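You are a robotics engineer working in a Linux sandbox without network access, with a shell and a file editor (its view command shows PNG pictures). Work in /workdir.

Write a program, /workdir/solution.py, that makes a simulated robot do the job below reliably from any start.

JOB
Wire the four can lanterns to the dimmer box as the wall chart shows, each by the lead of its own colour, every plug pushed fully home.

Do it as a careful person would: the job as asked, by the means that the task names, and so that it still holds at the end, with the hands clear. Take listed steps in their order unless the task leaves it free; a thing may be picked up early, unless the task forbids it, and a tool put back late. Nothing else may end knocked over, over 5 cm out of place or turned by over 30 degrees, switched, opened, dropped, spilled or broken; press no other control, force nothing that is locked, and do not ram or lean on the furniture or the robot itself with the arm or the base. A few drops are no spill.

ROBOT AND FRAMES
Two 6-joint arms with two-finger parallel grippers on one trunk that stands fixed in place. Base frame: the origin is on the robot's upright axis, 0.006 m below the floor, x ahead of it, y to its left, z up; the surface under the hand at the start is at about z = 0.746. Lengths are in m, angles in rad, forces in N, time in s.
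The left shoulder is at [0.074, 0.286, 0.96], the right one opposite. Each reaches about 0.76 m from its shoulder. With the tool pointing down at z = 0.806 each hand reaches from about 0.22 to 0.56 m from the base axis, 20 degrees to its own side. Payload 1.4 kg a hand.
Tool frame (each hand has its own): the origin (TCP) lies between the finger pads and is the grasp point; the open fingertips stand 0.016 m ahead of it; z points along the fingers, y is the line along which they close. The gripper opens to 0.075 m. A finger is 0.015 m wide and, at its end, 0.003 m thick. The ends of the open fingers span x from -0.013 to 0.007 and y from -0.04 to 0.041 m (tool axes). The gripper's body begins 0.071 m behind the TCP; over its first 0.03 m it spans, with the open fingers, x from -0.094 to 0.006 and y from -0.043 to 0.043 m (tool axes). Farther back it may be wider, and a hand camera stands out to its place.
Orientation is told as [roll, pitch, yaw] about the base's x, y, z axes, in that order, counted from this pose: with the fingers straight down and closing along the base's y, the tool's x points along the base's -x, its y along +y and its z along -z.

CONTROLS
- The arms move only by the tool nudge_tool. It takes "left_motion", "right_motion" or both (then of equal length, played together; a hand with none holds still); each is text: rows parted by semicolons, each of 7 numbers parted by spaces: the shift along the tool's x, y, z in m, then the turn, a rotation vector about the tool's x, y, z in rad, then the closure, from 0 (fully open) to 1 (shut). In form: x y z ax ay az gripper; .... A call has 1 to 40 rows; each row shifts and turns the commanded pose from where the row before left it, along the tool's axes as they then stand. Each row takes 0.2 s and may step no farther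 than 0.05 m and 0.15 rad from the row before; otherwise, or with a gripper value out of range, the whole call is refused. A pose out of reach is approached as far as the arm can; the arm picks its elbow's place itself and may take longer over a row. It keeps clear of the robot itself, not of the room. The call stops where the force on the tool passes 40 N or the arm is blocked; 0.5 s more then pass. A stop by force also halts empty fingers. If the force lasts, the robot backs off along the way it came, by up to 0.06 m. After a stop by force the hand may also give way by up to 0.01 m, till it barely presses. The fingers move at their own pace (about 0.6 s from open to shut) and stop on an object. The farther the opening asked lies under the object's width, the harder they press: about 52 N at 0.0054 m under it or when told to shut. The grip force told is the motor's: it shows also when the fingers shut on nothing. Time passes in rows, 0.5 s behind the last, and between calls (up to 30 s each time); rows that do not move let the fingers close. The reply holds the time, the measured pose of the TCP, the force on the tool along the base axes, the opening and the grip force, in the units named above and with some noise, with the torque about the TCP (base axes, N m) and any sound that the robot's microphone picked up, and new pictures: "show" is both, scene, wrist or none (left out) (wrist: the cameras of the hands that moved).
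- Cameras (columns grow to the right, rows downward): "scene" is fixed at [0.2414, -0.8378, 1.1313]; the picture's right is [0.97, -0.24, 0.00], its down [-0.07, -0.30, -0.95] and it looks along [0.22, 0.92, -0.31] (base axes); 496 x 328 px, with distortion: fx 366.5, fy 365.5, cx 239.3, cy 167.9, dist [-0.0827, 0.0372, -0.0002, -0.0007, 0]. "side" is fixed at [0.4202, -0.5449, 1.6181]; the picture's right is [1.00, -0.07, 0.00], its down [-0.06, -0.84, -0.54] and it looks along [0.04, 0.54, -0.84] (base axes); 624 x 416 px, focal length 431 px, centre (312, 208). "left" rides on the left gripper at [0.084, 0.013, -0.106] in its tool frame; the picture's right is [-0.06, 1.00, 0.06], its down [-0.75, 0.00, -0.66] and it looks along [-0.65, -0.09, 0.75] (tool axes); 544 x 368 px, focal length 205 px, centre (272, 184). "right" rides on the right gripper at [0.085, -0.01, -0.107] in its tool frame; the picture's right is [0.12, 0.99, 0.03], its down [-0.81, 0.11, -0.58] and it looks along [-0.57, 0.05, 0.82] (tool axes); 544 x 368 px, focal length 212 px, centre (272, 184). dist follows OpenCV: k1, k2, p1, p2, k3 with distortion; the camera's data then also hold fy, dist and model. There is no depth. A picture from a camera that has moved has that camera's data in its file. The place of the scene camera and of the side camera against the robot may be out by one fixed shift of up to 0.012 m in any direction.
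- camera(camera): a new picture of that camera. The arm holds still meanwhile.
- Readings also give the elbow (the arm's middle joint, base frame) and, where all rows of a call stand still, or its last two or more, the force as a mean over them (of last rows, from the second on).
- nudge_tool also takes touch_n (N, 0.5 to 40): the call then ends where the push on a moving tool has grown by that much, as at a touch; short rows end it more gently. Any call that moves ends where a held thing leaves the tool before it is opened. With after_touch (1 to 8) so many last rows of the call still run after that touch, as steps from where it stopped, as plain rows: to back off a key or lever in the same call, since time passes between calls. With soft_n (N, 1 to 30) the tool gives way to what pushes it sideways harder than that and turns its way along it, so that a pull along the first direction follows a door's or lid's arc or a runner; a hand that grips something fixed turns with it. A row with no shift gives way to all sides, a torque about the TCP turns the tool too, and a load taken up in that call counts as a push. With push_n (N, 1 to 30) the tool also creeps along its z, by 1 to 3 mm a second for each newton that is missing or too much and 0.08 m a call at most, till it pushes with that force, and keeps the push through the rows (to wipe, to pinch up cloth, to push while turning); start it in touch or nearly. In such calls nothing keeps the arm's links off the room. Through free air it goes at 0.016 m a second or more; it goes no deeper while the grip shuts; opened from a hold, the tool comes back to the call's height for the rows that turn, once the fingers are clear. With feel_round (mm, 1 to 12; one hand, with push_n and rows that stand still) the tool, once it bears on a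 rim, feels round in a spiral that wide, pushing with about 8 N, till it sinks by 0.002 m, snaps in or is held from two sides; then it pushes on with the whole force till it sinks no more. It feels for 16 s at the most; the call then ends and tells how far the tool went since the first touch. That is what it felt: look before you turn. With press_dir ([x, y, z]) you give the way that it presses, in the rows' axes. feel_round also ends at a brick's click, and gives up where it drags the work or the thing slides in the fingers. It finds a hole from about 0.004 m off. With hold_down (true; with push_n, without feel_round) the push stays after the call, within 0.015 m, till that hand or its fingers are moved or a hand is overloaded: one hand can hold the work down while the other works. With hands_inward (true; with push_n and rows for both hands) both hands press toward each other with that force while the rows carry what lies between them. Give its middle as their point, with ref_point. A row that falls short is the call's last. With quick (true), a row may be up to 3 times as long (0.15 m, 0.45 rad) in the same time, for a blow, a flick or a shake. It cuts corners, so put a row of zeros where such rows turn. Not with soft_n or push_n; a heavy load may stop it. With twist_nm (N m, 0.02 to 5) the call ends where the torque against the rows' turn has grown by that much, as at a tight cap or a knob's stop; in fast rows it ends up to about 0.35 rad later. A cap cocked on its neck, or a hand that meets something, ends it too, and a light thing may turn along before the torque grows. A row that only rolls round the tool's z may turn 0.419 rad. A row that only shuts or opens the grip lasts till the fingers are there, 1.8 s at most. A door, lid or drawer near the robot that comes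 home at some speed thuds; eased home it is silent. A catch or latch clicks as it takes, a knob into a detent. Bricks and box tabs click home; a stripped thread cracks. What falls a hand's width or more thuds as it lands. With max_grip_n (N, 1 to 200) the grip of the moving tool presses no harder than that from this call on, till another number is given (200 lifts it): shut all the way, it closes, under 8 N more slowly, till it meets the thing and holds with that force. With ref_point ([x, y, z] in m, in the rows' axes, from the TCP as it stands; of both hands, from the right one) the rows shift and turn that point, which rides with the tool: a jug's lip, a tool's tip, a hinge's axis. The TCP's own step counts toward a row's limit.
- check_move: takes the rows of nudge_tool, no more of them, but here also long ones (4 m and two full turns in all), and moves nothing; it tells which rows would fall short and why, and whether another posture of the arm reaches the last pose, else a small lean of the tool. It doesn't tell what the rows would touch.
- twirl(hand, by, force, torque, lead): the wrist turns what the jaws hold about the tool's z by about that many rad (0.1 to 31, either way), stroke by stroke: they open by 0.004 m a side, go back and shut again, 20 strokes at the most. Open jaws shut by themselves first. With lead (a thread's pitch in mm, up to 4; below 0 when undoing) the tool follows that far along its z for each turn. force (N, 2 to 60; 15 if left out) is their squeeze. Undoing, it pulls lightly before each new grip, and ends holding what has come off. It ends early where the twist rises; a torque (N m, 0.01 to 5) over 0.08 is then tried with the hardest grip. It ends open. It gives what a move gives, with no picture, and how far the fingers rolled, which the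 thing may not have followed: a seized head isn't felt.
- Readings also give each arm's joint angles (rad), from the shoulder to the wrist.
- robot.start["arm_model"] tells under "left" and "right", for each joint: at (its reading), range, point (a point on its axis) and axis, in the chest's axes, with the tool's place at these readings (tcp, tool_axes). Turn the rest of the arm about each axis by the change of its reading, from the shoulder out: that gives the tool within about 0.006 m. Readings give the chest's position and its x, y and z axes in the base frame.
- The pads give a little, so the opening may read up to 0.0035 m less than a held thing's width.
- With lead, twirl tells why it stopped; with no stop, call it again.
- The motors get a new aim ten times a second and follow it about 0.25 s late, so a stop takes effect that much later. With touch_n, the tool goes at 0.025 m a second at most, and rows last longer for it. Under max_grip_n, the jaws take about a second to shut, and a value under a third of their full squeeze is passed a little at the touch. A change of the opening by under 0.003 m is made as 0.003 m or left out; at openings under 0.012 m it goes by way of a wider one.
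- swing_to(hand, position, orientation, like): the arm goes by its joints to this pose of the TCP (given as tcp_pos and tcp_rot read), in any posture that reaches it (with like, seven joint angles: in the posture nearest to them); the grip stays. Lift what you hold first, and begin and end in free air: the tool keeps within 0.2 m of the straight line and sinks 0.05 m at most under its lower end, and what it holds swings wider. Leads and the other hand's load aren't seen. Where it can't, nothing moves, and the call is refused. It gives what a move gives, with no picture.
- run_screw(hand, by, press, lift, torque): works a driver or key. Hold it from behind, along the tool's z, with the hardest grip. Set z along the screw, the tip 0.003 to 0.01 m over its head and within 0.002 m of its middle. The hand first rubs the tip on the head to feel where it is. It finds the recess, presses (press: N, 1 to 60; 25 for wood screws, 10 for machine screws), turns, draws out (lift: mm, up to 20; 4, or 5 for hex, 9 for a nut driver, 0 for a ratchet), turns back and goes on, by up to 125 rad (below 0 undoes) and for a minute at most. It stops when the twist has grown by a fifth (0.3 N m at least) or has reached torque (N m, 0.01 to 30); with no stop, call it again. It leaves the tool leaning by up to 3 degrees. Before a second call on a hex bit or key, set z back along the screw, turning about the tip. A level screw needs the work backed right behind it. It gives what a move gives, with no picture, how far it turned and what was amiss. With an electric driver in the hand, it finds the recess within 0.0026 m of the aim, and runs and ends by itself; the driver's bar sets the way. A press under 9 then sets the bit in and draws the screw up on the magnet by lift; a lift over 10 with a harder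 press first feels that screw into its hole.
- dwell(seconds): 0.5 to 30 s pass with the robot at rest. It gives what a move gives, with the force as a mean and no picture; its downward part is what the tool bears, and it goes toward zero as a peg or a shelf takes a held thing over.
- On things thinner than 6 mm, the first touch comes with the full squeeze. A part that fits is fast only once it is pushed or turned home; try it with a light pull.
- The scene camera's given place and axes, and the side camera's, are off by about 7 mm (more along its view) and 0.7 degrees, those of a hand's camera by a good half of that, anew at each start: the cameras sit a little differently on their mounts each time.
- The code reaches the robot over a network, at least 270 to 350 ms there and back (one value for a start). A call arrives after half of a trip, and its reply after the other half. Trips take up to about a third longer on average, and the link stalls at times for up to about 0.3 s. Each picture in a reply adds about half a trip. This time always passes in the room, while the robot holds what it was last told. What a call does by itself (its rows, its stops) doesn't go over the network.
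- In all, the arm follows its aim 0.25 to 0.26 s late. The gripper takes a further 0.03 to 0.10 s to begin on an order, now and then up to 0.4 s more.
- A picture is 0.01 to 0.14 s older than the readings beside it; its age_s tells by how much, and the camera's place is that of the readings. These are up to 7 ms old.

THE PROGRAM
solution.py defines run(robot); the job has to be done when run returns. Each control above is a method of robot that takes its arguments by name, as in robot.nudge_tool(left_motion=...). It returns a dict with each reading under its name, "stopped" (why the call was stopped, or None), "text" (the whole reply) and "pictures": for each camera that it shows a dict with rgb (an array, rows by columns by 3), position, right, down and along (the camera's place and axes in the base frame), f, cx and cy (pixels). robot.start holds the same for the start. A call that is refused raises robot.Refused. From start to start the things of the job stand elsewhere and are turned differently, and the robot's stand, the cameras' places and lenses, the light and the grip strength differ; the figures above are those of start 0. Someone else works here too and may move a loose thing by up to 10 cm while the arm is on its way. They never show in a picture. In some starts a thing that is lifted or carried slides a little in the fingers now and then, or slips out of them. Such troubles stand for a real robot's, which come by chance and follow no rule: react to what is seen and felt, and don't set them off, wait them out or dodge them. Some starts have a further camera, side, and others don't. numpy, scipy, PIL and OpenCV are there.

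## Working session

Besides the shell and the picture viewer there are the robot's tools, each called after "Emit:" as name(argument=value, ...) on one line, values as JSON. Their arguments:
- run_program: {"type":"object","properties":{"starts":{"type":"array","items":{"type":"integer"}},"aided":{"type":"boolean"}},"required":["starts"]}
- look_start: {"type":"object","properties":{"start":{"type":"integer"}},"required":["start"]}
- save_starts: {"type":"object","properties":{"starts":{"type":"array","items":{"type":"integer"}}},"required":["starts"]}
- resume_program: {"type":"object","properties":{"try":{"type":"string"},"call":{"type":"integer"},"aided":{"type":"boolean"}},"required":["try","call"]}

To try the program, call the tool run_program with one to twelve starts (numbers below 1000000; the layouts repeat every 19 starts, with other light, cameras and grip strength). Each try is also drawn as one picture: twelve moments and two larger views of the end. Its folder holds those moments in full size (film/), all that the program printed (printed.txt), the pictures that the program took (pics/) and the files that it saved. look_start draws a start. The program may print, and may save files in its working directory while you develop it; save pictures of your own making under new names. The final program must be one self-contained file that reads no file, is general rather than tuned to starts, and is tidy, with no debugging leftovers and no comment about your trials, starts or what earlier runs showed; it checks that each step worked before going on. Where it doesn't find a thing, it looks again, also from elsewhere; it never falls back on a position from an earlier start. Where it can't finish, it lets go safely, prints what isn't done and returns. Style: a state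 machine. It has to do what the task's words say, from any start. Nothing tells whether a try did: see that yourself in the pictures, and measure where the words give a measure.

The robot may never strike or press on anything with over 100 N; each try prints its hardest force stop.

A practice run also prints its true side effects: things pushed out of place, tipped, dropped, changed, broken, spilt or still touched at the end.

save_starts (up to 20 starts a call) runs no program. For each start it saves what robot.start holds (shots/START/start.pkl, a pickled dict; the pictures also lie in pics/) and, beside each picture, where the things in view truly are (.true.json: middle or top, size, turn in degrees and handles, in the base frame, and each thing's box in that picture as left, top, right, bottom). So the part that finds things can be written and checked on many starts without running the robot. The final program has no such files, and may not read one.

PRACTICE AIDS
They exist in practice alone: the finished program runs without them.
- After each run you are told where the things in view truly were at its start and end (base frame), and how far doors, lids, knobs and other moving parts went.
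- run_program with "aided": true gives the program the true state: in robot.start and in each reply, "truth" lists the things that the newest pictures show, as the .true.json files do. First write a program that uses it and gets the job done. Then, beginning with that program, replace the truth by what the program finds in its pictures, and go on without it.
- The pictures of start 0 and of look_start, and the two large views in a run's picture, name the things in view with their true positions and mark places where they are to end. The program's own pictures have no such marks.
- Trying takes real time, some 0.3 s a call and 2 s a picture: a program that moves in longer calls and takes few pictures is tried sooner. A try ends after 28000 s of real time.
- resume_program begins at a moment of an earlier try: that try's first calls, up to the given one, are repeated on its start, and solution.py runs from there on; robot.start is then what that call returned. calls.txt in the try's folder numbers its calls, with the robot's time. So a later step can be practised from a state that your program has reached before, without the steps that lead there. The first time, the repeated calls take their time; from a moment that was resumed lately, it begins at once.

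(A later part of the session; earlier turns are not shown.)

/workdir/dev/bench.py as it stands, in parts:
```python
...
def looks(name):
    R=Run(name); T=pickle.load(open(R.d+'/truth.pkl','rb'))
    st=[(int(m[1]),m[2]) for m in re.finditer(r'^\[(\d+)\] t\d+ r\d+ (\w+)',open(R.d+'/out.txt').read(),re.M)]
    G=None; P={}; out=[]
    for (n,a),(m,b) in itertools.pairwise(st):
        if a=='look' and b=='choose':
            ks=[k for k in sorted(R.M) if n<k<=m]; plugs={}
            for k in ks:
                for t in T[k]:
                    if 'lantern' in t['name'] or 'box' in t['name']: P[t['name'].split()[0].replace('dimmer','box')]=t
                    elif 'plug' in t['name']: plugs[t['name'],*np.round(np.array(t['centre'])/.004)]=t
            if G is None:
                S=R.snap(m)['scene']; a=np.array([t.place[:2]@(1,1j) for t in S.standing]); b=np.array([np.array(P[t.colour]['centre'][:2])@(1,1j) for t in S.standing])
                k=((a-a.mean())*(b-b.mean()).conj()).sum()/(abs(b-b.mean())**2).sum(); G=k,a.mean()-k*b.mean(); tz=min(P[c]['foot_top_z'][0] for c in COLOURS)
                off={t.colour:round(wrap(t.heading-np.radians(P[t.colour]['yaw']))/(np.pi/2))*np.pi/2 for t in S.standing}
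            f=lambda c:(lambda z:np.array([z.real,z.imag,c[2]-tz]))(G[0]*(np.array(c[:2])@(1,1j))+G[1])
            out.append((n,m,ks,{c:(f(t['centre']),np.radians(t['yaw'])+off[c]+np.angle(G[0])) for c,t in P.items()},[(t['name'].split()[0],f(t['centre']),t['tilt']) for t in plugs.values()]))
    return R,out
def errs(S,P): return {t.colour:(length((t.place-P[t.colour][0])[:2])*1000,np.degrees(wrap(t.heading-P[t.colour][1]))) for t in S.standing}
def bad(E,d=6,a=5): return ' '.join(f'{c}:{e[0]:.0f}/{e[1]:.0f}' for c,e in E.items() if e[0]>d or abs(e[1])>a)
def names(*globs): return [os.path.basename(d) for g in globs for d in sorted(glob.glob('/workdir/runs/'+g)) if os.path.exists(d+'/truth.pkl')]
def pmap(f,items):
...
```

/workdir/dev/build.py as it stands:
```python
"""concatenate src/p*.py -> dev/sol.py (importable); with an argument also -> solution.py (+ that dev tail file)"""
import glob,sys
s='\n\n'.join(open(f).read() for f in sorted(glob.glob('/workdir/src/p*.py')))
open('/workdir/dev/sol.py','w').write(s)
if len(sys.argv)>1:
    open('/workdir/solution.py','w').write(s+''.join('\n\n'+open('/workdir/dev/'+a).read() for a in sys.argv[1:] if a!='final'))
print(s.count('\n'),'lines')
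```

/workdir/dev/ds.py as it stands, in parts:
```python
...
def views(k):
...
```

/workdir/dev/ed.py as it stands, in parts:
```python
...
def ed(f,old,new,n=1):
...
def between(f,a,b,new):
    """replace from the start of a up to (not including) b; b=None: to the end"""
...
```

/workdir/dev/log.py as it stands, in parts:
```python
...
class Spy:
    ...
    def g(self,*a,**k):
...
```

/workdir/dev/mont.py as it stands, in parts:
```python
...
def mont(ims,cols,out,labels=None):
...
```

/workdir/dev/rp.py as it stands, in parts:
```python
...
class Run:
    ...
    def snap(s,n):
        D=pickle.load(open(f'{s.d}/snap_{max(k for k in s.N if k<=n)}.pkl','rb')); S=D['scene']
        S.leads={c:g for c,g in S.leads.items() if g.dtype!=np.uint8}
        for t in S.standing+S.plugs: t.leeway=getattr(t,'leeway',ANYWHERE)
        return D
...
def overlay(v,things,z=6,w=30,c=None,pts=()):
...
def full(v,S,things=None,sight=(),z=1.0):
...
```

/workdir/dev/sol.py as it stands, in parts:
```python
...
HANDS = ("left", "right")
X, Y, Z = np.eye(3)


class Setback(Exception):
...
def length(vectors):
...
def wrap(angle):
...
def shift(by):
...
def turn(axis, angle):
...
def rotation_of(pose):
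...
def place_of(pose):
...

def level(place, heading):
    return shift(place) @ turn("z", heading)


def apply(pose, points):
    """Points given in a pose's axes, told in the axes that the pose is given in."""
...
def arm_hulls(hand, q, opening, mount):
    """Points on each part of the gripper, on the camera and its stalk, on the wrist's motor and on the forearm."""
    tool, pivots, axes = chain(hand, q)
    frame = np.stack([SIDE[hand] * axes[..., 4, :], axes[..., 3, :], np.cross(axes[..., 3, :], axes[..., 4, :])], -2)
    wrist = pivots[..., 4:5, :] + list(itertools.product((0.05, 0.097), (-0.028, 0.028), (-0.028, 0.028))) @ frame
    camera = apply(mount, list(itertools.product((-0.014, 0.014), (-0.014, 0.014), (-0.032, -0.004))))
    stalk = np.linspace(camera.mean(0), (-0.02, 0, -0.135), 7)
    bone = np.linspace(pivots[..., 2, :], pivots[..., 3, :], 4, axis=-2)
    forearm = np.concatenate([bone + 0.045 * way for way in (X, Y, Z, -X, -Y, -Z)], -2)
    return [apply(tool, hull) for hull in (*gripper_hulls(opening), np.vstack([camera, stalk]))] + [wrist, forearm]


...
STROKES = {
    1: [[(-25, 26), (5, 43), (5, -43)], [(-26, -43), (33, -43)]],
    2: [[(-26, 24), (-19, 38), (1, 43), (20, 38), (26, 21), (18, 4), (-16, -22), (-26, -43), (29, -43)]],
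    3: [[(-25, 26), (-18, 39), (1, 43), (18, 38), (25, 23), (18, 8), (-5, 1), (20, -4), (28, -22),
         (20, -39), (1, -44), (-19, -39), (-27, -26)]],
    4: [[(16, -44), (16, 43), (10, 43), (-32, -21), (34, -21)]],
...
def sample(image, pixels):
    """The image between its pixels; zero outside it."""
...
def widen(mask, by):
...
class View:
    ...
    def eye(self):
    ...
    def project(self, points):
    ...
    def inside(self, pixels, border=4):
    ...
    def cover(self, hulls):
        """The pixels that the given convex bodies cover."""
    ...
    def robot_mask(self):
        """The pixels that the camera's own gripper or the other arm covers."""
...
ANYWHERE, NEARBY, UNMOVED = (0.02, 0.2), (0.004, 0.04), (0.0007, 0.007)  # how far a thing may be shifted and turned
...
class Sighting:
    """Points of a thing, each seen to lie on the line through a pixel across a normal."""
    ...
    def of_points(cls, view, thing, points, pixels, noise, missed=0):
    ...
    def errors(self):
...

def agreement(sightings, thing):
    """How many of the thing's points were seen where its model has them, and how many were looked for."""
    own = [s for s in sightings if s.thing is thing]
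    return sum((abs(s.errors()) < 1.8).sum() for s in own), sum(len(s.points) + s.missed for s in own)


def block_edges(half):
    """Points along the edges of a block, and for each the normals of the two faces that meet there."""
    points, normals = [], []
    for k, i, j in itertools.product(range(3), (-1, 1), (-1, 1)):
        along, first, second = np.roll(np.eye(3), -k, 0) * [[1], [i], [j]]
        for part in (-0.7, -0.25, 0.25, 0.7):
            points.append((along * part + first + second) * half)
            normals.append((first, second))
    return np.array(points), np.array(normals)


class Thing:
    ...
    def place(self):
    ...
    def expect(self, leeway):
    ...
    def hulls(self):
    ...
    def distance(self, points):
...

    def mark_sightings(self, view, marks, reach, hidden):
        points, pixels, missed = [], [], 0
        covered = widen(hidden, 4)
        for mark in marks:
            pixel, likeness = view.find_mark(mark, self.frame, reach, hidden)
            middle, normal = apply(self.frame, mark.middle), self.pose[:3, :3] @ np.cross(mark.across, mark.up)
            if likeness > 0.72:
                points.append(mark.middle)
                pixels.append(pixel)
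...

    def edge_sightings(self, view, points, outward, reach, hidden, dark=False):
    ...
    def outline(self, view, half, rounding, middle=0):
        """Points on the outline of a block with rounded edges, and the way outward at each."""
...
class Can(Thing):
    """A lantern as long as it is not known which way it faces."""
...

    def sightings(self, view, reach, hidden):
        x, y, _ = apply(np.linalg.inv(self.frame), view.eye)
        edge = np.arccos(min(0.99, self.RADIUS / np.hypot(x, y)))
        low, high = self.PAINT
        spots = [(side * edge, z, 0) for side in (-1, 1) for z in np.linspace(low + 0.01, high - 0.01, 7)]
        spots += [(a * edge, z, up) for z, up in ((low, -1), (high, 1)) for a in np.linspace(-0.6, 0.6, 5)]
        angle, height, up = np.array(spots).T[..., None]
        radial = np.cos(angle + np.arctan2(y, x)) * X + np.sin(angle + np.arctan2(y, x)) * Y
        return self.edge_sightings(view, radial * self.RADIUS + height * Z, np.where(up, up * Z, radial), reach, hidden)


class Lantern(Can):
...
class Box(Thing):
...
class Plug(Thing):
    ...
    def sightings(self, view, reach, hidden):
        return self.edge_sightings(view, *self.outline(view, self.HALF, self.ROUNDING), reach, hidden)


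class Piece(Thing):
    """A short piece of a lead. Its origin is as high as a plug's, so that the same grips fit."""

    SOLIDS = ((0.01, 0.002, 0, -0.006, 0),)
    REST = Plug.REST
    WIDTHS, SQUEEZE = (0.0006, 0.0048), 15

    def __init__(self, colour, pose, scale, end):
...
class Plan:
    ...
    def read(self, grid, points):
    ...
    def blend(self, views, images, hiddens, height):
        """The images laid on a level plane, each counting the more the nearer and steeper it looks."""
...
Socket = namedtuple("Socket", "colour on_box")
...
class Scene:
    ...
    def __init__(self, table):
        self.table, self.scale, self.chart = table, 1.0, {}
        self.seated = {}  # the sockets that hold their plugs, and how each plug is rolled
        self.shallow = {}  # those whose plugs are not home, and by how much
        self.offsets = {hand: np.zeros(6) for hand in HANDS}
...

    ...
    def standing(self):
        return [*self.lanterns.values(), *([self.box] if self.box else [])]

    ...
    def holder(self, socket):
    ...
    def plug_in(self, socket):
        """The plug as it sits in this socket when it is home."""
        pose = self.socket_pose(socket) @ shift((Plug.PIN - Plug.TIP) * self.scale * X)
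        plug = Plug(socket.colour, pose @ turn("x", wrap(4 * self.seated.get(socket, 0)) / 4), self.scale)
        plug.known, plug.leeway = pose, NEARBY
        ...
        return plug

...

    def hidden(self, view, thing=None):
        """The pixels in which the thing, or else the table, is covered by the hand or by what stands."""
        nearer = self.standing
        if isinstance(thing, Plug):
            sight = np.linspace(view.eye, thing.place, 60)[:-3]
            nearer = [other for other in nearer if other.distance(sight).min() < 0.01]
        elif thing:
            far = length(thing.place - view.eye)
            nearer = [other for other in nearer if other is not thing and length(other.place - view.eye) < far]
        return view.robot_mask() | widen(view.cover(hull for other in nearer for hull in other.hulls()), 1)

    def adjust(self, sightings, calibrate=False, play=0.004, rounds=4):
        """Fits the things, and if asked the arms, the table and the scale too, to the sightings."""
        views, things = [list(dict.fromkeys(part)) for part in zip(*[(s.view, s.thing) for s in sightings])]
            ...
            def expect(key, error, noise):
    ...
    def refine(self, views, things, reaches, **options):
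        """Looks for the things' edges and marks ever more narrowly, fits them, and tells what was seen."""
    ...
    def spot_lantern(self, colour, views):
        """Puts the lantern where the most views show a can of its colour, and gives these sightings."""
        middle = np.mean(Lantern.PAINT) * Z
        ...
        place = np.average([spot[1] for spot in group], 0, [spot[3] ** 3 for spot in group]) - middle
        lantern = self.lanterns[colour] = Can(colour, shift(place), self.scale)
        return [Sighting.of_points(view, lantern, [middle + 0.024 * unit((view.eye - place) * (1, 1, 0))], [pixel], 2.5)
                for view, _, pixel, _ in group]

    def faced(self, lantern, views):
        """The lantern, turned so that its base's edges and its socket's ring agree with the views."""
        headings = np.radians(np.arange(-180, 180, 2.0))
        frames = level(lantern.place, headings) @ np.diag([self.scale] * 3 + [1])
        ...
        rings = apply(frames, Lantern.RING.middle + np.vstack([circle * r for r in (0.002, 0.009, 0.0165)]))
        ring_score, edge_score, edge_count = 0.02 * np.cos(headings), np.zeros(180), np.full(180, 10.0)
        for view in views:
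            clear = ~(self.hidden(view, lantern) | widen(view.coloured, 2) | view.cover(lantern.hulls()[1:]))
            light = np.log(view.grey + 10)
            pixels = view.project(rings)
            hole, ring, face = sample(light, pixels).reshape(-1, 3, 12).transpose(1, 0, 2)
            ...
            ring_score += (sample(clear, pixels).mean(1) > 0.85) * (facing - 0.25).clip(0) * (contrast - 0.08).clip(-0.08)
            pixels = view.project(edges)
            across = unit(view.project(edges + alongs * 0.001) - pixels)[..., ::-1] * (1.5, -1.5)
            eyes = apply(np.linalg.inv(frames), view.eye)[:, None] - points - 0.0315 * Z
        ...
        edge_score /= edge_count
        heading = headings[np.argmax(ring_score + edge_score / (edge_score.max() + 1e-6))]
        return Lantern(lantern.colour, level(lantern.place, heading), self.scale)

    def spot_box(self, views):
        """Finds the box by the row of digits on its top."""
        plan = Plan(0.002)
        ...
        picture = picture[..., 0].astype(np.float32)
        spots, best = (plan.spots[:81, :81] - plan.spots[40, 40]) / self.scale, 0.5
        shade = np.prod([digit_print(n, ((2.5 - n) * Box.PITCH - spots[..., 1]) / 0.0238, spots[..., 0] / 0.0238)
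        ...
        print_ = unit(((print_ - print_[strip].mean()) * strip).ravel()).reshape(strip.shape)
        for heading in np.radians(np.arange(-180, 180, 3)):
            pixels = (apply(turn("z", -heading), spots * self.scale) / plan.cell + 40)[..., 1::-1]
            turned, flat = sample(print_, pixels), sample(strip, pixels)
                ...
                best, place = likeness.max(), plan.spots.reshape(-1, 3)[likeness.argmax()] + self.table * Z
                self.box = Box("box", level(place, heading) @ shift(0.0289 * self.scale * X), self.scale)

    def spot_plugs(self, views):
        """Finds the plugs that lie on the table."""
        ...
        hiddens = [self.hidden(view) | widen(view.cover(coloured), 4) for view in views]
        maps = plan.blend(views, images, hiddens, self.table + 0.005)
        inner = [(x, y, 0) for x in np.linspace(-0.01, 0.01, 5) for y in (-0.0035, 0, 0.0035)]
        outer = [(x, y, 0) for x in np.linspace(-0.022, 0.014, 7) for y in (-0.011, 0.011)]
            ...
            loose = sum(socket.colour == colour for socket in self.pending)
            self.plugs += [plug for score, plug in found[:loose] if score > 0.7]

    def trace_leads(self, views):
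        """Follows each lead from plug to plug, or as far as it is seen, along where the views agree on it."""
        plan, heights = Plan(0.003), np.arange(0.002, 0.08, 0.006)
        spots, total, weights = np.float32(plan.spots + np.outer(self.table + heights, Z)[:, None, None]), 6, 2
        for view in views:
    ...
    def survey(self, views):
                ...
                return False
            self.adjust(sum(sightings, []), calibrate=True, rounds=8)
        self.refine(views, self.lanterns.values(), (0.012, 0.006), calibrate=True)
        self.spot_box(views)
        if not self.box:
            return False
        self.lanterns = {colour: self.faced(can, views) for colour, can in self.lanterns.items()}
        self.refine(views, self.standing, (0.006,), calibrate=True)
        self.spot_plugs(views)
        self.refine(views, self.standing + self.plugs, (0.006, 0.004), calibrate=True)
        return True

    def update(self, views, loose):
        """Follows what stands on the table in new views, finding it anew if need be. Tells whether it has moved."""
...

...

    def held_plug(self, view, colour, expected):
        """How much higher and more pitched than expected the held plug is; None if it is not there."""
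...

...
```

```bash
cd /workdir/dev && cp -r ../src ../src_037 && python3 - <<'E'
from ed import *
# --- things
ed('p3','''    def sightings(self, view, reach, hidden):
        marks = [mark for number in STROKES for mark in self.marks(number)]
        return self.mark_sightings(view, marks, reach, hidden | widen(view.coloured, 1))
''','''    def sightings(self, view, reach, hidden):
        marks = [mark for number in STROKES for mark in self.marks(number)]
        return self.mark_sightings(view, marks, reach, hidden | widen(view.coloured, 1))

    def confirmed(self, sightings):
        """Whether each of its digits was seen in its place, and more than once."""
        digits = Counter(y for _, y, z in self.agreed(sightings)[::2] if z > 0.05)
        return sum(count > 1 for count in digits.values()) == len(STROKES)
''')
between('p3','def agreement(','def block_edges','')
ed('p3','''    def mark_sightings(self''','''    def agreed(self, sightings):
        """Those of its points that were seen where its model has them."""
        return [point for s in sightings if s.thing is self for point in s.points[abs(s.errors()) < 1.8]]

    def missing(self, sightings, enough, share):
        """Whether enough of its points were looked for, and less than this share of them was found."""
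        sought = sum(len(s.points) + s.missed for s in sightings if s.thing is self)
        return sought >= enough and len(self.agreed(sightings)) < share * sought

    def confirmed(self, sightings):
        return not self.missing(sightings, 10, 0.55)

    def mark_sightings(self''')
ed('p3','''        return self.edge_sightings(view, *self.outline(view, self.HALF, self.ROUNDING), reach, hidden)
''','''        return self.edge_sightings(view, *self.outline(view, self.HALF, self.ROUNDING), reach, hidden)

    def sense(self, view, hidden):
        """Above zero if the view shows its colour at its tail and not at its pin, the more so the nearer it is."""
        along = np.array([-0.021, -0.019, -0.017, 0.017, 0.019, 0.021])
        pixels = view.project(apply(self.frame, np.outer(along, X)))
        body = view.cover([apply(self.frame, CORNERS * self.HALF)])
        votes = -np.sign(along) * (sample(view.masks[self.colour], pixels) - 0.4)
        return votes @ sample(~(hidden | widen(body, 1)), pixels) / length(self.place - view.eye) ** 2
''')
ed('p0','X, Y, Z = np.eye(3)\n','X, Y, Z = np.eye(3)\nCORNERS = np.array(list(itertools.product((-1, 1), repeat=3)))\n')
ed('p1','list(itertools.product((-0.014, 0.014), (-0.014, 0.014), (-0.032, -0.004)))','0.014 * CORNERS - 0.018 * Z')
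ed('p1','list(itertools.product((0.05, 0.097), (-0.028, 0.028), (-0.028, 0.028))) @ frame','(CORNERS * (0.0235, 0.028, 0.028) + 0.0735 * X) @ frame')
# --- scene
ed('p4','''        self.seated = {}  # the sockets that hold their plugs, and how each plug is rolled
''','''        self.rolls = {}  # the sockets that have been given their plugs, and how each plug was rolled
        self.seated = []  # those that still hold them
''')
ed('p4','self.seated.get(socket, 0)','self.rolls.get(socket, 0)')
between('p4','    def hidden(self','    def adjust(','''    def hidden(self, view, thing=None):
        """The pixels in which the thing, or else the table, is covered by the hand, by what stands or by a lead."""
        nearer, covered = self.standing, view.robot_mask()
        if isinstance(thing, Plug):
            sight = np.linspace(view.eye, thing.place, 60)[:-3]
            nearer = [other for other in nearer if other.distance(sight).min() < 0.01]
            covered |= view.coloured & ~widen(view.masks[thing.colour], 1)
        elif thing:
            far = length(thing.place - view.eye)
            nearer = [other for other in nearer if other is not thing and length(other.place - view.eye) < far]
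        return covered | widen(view.cover(hull for other in nearer for hull in other.hulls()), 1)

''')
ed('p4','''    def faced(self, lantern, views):
        """The lantern, turned so that its base's edges and its socket's ring agree with the views."""
''','''    def faced(self, lantern, views, trust):
        """A lantern's pose, turned so that its base's edges and its socket's ring or plug agree with the views."""
''')
ed('p4','''        ring_score, edge_score, edge_count = 0.02 * np.cos(headings), np.zeros(180), np.full(180, 10.0)
        for view in views:
            clear = ~(self.hidden(view, lantern) | widen(view.coloured, 2) | view.cover(lantern.hulls()[1:]))
            light = np.log(view.grey + 10)
''','''        plugs = apply(frames, Lantern.RING.middle - 0.014 * X + CORNERS * (0.008, 0.003, 0.003))
        ring_score, edge_score, edge_count = trust * np.cos(headings - lantern.heading), 0, 10
        for view in views:
            shown = ~(self.hidden(view, lantern) | widen(view.cover(lantern.hulls()[1:]), 1))
            clear, light = shown & ~widen(view.coloured, 2), np.log(view.grey + 10)
''')
ed('p4','''            pixels = view.project(edges)
''','''            if Socket(lantern.colour, False) in self.rolls:
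                ring_score += 0.3 * (facing > 0) * sample(shown & view.masks[lantern.colour], view.project(plugs)).mean(1) ** 2
            pixels = view.project(edges)
''')
ed('p4','''        heading = headings[np.argmax(ring_score + edge_score / (edge_score.max() + 1e-6))]
        return Lantern(lantern.colour, level(lantern.place, heading), self.scale)
''','''        return level(lantern.place, headings[np.argmax(ring_score + edge_score / (edge_score.max() + 1e-6))])
''')
ed('p4','''        """Finds the box by the row of digits on its top."""''','''        """The box's pose, found by the row of digits on its top; None if they are not seen."""''')
ed('p4','spots, best = (plan.spots[:81, :81] - plan.spots[40, 40]) / self.scale, 0.5','spots, best, pose = (plan.spots[:81, :81] - plan.spots[40, 40]) / self.scale, 0.4, None')
ed('p4','np.radians(np.arange(-180, 180, 3)):\n            pixels = (apply','np.radians(np.arange(-111, 112, 3)):\n            pixels = (apply')
ed('p4','''                self.box = Box("box", level(place, heading) @ shift(0.0289 * self.scale * X), self.scale)
''','''                pose = level(place, heading) @ shift(0.0289 * self.scale * X)
        return pose
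''')
ed('p4','''            self.plugs += [plug for score, plug in found[:loose] if score > 0.7]
''','''            self.plugs += [plug for score, plug in found[:loose] if score > 0.7]
        self.refine(views, self.standing + self.plugs, (0.005, 0.003))
        for plug in self.plugs:
            if sum(plug.sense(view, self.hidden(view, plug)) for view in views) < 0:
                plug.pose = plug.pose @ turn("z", np.pi)
''')
ed('p4','''        self.spot_box(views)
        if not self.box:
            return False
        self.lanterns = {colour: self.faced(can, views) for colour, can in self.lanterns.items()}
        self.refine(views, self.standing, (0.006,), calibrate=True)
        self.spot_plugs(views)
        self.refine(views, self.standing + self.plugs, (0.006, 0.004), calibrate=True)
        return True
''','''        pose = self.spot_box(views)
        if pose is None:
            return False
        self.box = Box("dimmer", pose, self.scale)
        for colour, can in self.lanterns.items():
            self.lanterns[colour] = Lantern(colour, self.faced(can, views, 0.02), self.scale)
        self.refine(views, self.standing, (0.006,), calibrate=True)
        self.spot_plugs(views)
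        return self.box.confirmed(self.refine(views, self.standing + self.plugs, (0.006, 0.004), calibrate=True))
''')
between('p4','    def update(self','    def held_plug(','''    def track(self, views, loose):
        """Fits new views to what stands, letting the loose things shift a little, and tells what was seen."""
        for thing in self.standing:
            thing.expect(NEARBY if thing in loose else UNMOVED)
        return self.refine(views, self.standing, (0.01, 0.004))

    def support(self, views, thing, pose):
        """How many sightings agree with a thing and its plugs if it is fitted from this pose on, and where it ends."""
        thing.pose = pose
        for _ in range(2):
            self.track(views, [thing])
        parts = [thing, *(self.plug_in(socket) for socket in self.rolls if self.holder(socket) is thing)]
        return sum(len(part.agreed(part.sightings(view, 0.004, self.hidden(view, part))))
                   for part in parts for view in views), thing.pose

    def other_pose(self, views, thing, lost):
        """Where else than in its model a thing may stand, if that is lost, and which way a lantern faces."""
        if thing is self.box:
            return self.spot_box(views) if lost else None
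        if lost and self.spot_lantern(thing.colour, views):
            self.refine(views, self.standing, (0.02, 0.012, 0.006))
        can = self.lanterns[thing.colour] = Can(thing.colour, level(self.lanterns[thing.colour].place, thing.heading), self.scale)
        pose, self.lanterns[thing.colour] = self.faced(can, views, 0.1), thing
        return pose

    def update(self, views):
        """Follows what stands in new views, finding it anew if need be. Tells whether all is seen where it was."""
        before = np.array([thing.pose for thing in self.standing])
        sightings = self.track(views, self.standing)
        lost = [thing for thing in self.standing if not thing.confirmed(sightings)]
        for thing, known in zip(self.standing[::-1], before[::-1]):
            poses = [thing.pose, self.other_pose(views, thing, thing in lost)]
            if poses[1] is not None and apart(*poses, 0.01, 0.15):
                thing.pose = max((self.support(views, thing, pose) for pose in poses), key=lambda one: one[0])[1]
            if apart(thing.pose, known, 0.003, 0.04):
                self.support(views, thing, thing.pose)
        return not (lost or apart(before, [thing.pose for thing in self.standing], 0.015, 0.12).any())

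    def gaps(self, views):
        """How far each plug that was put into a socket stands out from home; infinite where it is gone."""
        plugs = {socket: self.plug_in(socket) for socket in self.rolls}
        sightings = self.refine(views, [*self.standing, *plugs.values()], (0.007, 0.003))
        return {socket: np.inf if plug.missing(sightings, 13, 0.3)
                else -apply(np.linalg.inv(self.plug_in(socket).pose), plug.place)[0] for socket, plug in plugs.items()}

''')
ed('p1','''def level(place''','''def apart(pose, other, far, turned):
    """Whether two poses differ by more than this distance or this angle."""
    step = np.linalg.inv(pose) @ other
    return (length(place_of(step)) > far) | (length(rotation_of(step)) > turned)


def level(place''')
ed('rp.py',"        for t in S.standing+S.plugs: t.leeway","        if not hasattr(S,'rolls'): S.rolls=dict(S.seated); S.seated=list(S.seated)\n        for t in S.standing+S.plugs: t.leeway")
ed('bench.py',"{t.colour:(length((t.place-P[t.colour][0])","{t.colour:(length((t.place-P[t.colour][0])")
ed('bench.py',"P[t['name'].split()[0].replace('dimmer','box')]=t","P[t['name'].split()[0]]=P[t['name'].split()[0].replace('dimmer','box')]=t")
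E
python3 build.py; cat > t_look.py <<'E'
"""replay all LOOKs of runs with the current code: standing errors, gaps, plugs"""
from bench import *
import time,sys
def one(name):
    R,L=looks(name); o=[]; rolls={}; unsure=0; T=0
    for n,m,ks,P,pl in L:
        S=R.snap(n)['scene']; rolls.update(S.rolls); S.rolls=dict(rolls); e0=bad(errs(S,P),8,6); V=[]; t=time.time(); msg=''
        for part in (ks[:6],ks[6:]):
            if not part: break
            V+=[R.view(k,S) for k in part]; sure=S.update(V); g=S.gaps(V); S.seated=[s for s in g if g[s]<.012]
            if sure and len(S.seated)==len(g): break
            if not e0 and len(V)==6: unsure+=1
        S.spot_plugs(V); T=max(T,time.time()-t); e=bad(errs(S,P))
        for s in g:
            there=any(c==s.colour and length(p-(S.plug_in(s).place-S.table*Z))<.012 for c,p,_ in pl)
            if there!=(g[s]<.012): msg+=f' GAP {s.colour[0]}{"LB"[s.on_box]} {g[s]*1000:.0f} true {there}'
        old=R.snap(m)['scene'].plugs
        for p in S.plugs:
            d=min([length((q-p.place)[:2]) for c,q,_ in pl if c==p.colour and q[2]<.025]+[9])
            if d>.007: msg+=f' FALSE {p.colour} {d*1000:.0f}'
            for q in old:
                if q.colour==p.colour and length(q.place-p.place)<.015 and abs(wrap(q.heading-p.heading))>1: msg+=f' FLIP {p.colour} {np.round(p.place[:2]*1000)} now {np.degrees(p.heading):.0f}'
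        for c,q,tl in pl:
            if q[2]<.028 and not any(p.colour==c and length((q-p.place)[:2])<.012 for p in S.plugs): msg+=f' unseen {c} {np.round(q*1000)}'
        if e or msg: o.append(f'{name[-3:]} {n} v{len(V)} [{e0}] -> [{e}]{msg}')
    return '\n'.join(o+[f'{name} {len(L)} looks, needlessly unsure {unsure}, max {T:.0f}s'])
if __name__=='__main__':
    for o in pmap(one,names(*sys.argv[1:])): print(o)
E
export OMP_NUM_THREADS=1; time python3 t_look.py '037*' 2>&1 | cut -c1-200
```

```text
2076 lines
multiprocessing.pool.RemoteTraceback: 
"""
Traceback (most recent call last):
  File "/workdir/dev/t_look.py", line 5, in one
    R,L=looks(name); o=[]; rolls={}; unsure=0; T=0
        ~~~~~^^^^^^
  File "/workdir/dev/bench.py", line 22, in looks
    out.append((n,m,ks,{c:(f(t['centre']),np.radians(t['yaw'])+off[c]+np.angle(G[0])) for c,t in P.items()},[(t['name'].split()[0],f(t['centre']),t['tilt']) for t in plugs.values()]))
                                                               ~~~^^^
KeyError: 'dimmer'
"""

The above exception was the direct cause of the following exception:

Traceback (most recent call last):
  File "/workdir/dev/t_look.py", line 28, in <module>
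    for o in pmap(one,names(*sys.argv[1:])): print(o)
             ~~~~^^^^^^^^^^^^^^^^^^^^^^^^^^
  File "/workdir/dev/bench.py", line 28, in pmap
    with Pool(2) as p: return p.map(f,items,1)
                              ~~~~~^^^^^^^^^^^
KeyError: 'dimmer'
real	0m0.445s
user	0m0.406s
sys	0m0.091s
```

```bash
cd /workdir/dev && python3 - <<'E'
from ed import *
ed('p4','Box("dimmer"','Box("box"')
ed('bench.py',"P[t['name'].split()[0]]=P[","P[")
ed('p4','if other is not thing and length(other.place - view.eye) < far]','if other.colour != thing.colour and length(other.place - view.eye) < far]')
ed('p4','"""Puts the lantern where the most views show a can of its colour, and gives these sightings."""','"""The sightings of a can that stands where the most views show one of this colour."""')
ed('p4','        lantern = self.lanterns[colour] = Can(colour, shift(place), self.scale)\n        return [Sighting.of_points(view, lantern,','        can = Can(colour, shift(place), self.scale)\n        return [Sighting.of_points(view, can,')
ed('p4','''            self.adjust(sum(sightings, []), calibrate=True, rounds=8)
''','''            self.adjust(sum(sightings, []), calibrate=True, rounds=8)
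        self.lanterns = {some[0].thing.colour: some[0].thing for some in sightings}
''')
between('p4','    def other_pose(','    def gaps(','''    def other_pose(self, views, thing, lost):
        """Where a thing that is lost may stand instead, and which way a lantern may face."""
        if thing is self.box:
            return self.spot_box(views) if lost else None
        for found in self.spot_lantern(thing.colour, views)[:1] if lost else ():
            self.refine(views, [found.thing], (0.02, 0.012, 0.006), play=0.002)
            thing = Can(thing.colour, level(found.thing.place, thing.heading), self.scale)
        return self.faced(thing, views, 0.1)

    def update(self, views):
        """Follows what stands in new views, finding it anew if need be. Tells whether all is seen where it was."""
        before = np.array([thing.pose for thing in self.standing])
        sightings = self.track(views, self.standing)
        lost = [thing for thing in self.standing if not thing.confirmed(sightings)]
        for thing, known in zip(self.standing, before):
            other = self.other_pose(views, thing, thing in lost)
            others = [other] if other is not None and apart(other, thing.pose, 0.01, 0.15) else []
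            if others or apart(known, thing.pose, 0.003, 0.04):
                fits = [self.support(views, thing, pose) for pose in (thing.pose, *others)]
                _, thing.pose = max(fits, key=lambda fit: fit[0])
        return not (lost or apart(before, [thing.pose for thing in self.standing], 0.015, 0.12).any())

''')
ed('p4','return [*self.lanterns.values(), *([self.box] if self.box else [])]','return [*([self.box] if self.box else []), *self.lanterns.values()]')
E
python3 build.py; export OMP_NUM_THREADS=1; time python3 t_look.py '037*' 2>&1 | cut -c1-200
```

```text
2076 lines
191 248 v12 [box:32/29] -> [] FLIP red [245.  38.] now -127
191 393 v6 [] -> [] unseen red [328.  55.  11.]
191 416 v6 [] -> [] FLIP red [326.  69.] now -102
191 532 v6 [] -> [] unseen red [334.  56.  12.]
037_start191 12 looks, needlessly unsure 0, max 13s
037_start194 21 looks, needlessly unsure 0, max 21s
195 70 v6 [red:8/-1] -> [] FLIP yellow [ 521. -368.] now 154
195 365 v6 [] -> [] FLIP blue [441. -10.] now 69
195 431 v6 [] -> [] FALSE blue 13 unseen blue [451. -48.   8.]
195 450 v6 [] -> [] unseen blue [451. -48.   8.]
195 511 v6 [] -> [] unseen blue [452. -48.   8.]
037_start195 16 looks, needlessly unsure 0, max 14s
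196 451 v6 [] -> [blue:2/7]
196 497 v6 [blue:2/7] -> [blue:2/9]
037_start196 12 looks, needlessly unsure 9, max 11s
037_start198 18 looks, needlessly unsure 0, max 20s
202 793 v12 [red:25/-8 yellow:76/10 green:19/33] -> [red:5/-6 green:4/179] FALSE green 9000
202 826 v6 [] -> [green:4/-7]
037_start202 19 looks, needlessly unsure 1, max 26s
037_start206 12 looks, needlessly unsure 0, max 5s
208 329 v6 [green:3/-90] -> [green:1/-87] FLIP blue [467.  62.] now -135
208 372 v6 [green:2/-88] -> [green:1/-87]
208 416 v6 [green:1/-87] -> [green:2/-86]
208 458 v6 [green:1/-87] -> [green:2/-86]
208 501 v6 [green:2/-86] -> [green:2/-87]
208 546 v12 [box:20/-18 yellow:14/-1 green:3/-86] -> [green:2/-81]
208 588 v12 [box:19/-16 green:1/-90] -> [green:2/-83]
208 627 v6 [green:2/-90] -> [green:2/-89]
208 711 v6 [green:2/-91] -> [green:2/-90]
037_start208 16 looks, needlessly unsure 0, max 24s
real	7m26.976s
user	12m57.928s
sys	0m9.688s
```

```bash
cd /workdir/dev && cat > t1.py <<'E'
from bench import *
ims=[];Ls=[]
for name,n0,col,xy in (('037_start191',248,'red',(245,38)),('037_start195',70,'yellow',(521,-368)),('037_start208',329,'blue',(467,62)),('037_start195',450,'blue',(451,-48)),('037_start191',393,'red',(328,55))):
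    R,L=looks(name); n,m,ks,P,pl=[l for l in L if l[0]==n0][0]
    S=R.snap(n)['scene']; V=[R.view(k,S) for k in ks]; S.update(V); S.spot_plugs(V)
    p=min(S.plugs,key=lambda p:length(p.place[:2]*1000-xy))
    if length(p.place[:2]*1000-xy)>25: p=Plug(col,shift((xy[0]/1000,xy[1]/1000,S.table+.008)),1)
    sc=[(p.sense(v,S.hidden(v,p)),v) for v in V if v.inside(v.project(p.place),26)]; print(n0,np.round([s for s,v in sc]))
    sc.sort(key=lambda s:-abs(s[0]))
    for s,v in (sc+sc)[:6]: ims.append(overlay(v,[p],z=4,w=25,c=v.project(p.place))); Ls.append(f'{s:.0f}')
mont(ims,6,'/workdir/view/a.png',Ls)
E
python3 t1.py
```

```text
248 [22.  5.  0.  4.]
70 [0. 0. 0. 0. 0.]
329 [ 0. -1.  0.  0.  0.  2.]
450 [ 2. 14.  2.  0.  4.  1.  1. 12. 18.  0.]
393 [-1. -5. -0. -1.  0.  0.]
```

View /workdir/view/a.png

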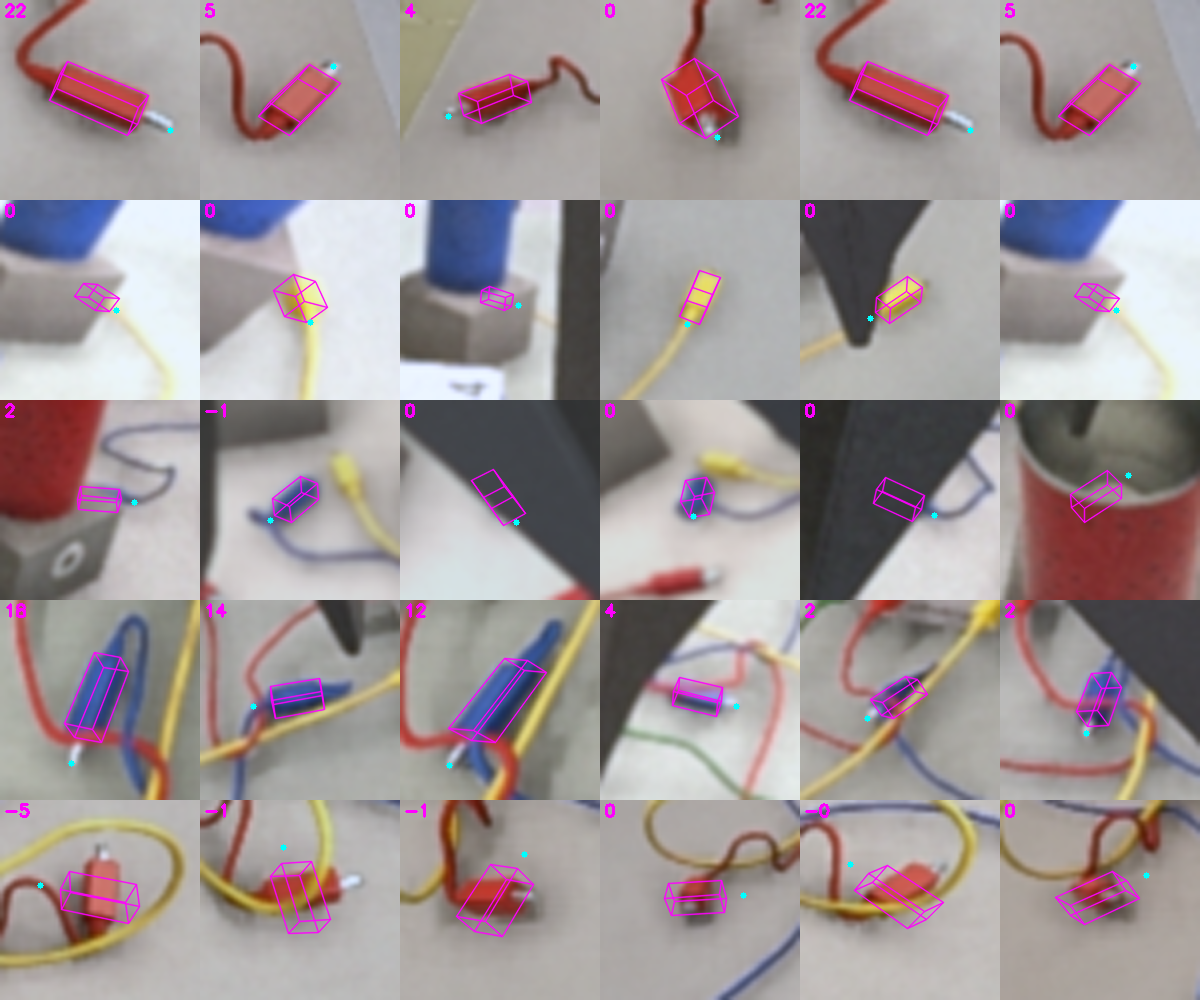

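```bash
cd /workdir/dev && python3 - <<'E'
from ed import *
ed('p4','for view in views) < 0:\n                plug.pose','for view in views) < -6:\n                plug.pose')
ed('p4','''        maps = plan.blend(views, images, hiddens, self.table + 0.005)
''','''        maps = plan.blend(views, images, hiddens, self.table + Plug.REST)
        maps /= 1 - 0.8 * (maps.sum(2, keepdims=True) - maps)
''')
ed('p4','''        return sum(len(part.agreed(part.sightings(view, 0.004, self.hidden(view, part))))
                   for part in parts for view in views), thing.pose
''','''        sightings = [s for part in parts for view in views for s in part.sightings(view, 0.004, self.hidden(view, part))]
        return sum(len(part.agreed(sightings)) for part in parts) - sum(s.missed for s in sightings) / 2, thing.pose
''')
ed('p4','"""How many sightings agree with a thing and its plugs if it is fitted from this pose on, and where it ends."""','"""How well the views agree with a thing and its plugs if it is fitted from this pose on, and where it ends."""')
E
python3 build.py; cat > t_glance.py <<'E'
"""first glance of each line-up / pick: what is missing, marks seen on the holder"""
from bench import *
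import sys
def one(name):
    R=Run(name); o=[name[-3:]]
    st=[(int(m[1]),m[2]) for m in re.finditer(r'^\[(\d+)\] t\d+ r\d+ (\w+)',open(R.d+'/out.txt').read(),re.M)]
    for (n,a),(m,b) in itertools.pairwise(st):
        ks=[k for k in sorted(R.M) if n<k<=m]
        if a in('pick','line_up','lift_lantern','regrip') and ks:
            D=R.snap(n); S=D['scene']; h=S.holder(D['errand'].socket) if a=='line_up' else None
            for i,k in enumerate(ks[:3 if h else 1]):
                v=R.view(k,S); sg=S.track([v],[h] if i==0 else [])
                if h and i==0: o.append(f"{'B' if h is S.box else 'L'}{len(h.agreed([s for s in sg if s.noise==0.3]))//2}"+(f'@{k}' if len(h.agreed([s for s in sg if s.noise==0.3]))//2<(4 if h is S.box else 1) else ''))
                for t in S.standing:
                    if t.missing(sg,10,0.45): o.append(f'<{k} {a}{i} {t.colour}{"*"*(t is h)} {len(t.agreed(sg))}/{sum(len(s.points)+s.missed for s in sg if s.thing is t)} d{length(t.place-v.eye):.2f}>')
    return ' '.join(o)
if __name__=='__main__':
    for o in pmap(one,names(*sys.argv[1:])): print(o)
E
OMP_NUM_THREADS=1 python3 t_glance.py '037*' '035*'
```

```text
2077 lines
191 B6 B6 L1 B0@230 <230 line_up0 box* 0/12 d0.28> <232 line_up1 box* 0/10 d0.27> <234 line_up2 box* 0/10 d0.26> L1 B4 L1 B5 B3@462 B4
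194 B7 B6 L1 L1 B4 B5 L1 L0@597 L0@608 L0@620 L1 L1 L1
195 L1 B7 B6 B5 L1 B4 B4 B4 L1 B5 L1
196 B7 L1 B6 L1 L1 B5 L1 B4
198 B8 B7 L1 B6 L1 <382 line_up0 box 0/10 d0.56> <384 line_up1 box 0/10 d0.56> <386 line_up2 box 1/10 d0.55> L1 L1 L1
202 B7 L1 B6 B5 B4 L1 L1 L1 L1 L1 L1 L1 L1 <824 lift_lantern0 red 8/25 d0.24> <824 lift_lantern0 green 2/14 d0.33>
206 L1 L1 B7 B5 <232 line_up0 blue 3/11 d0.33> B5 B4 L1 L1
208 B6 B5 B1@256 <258 line_up1 box* 4/10 d0.25> B5 B6 L1 B5 L1 L1 <529 line_up0 box 3/14 d0.32> <531 line_up1 box 4/14 d0.32> <533 line_up2 box 3/12 d0.31>
190 L1 L1 B6 B5 B4 L1 B4 L1
192 L1 B7 B7 L1 L1 L1 L1 L1 B5 B6
197 L1 L1 B8 B7 L1 B5 B4 L1
rt3 B6 B7 L1 B5 L1 B4 <366 line_up2 green 4/11 d0.19>
```

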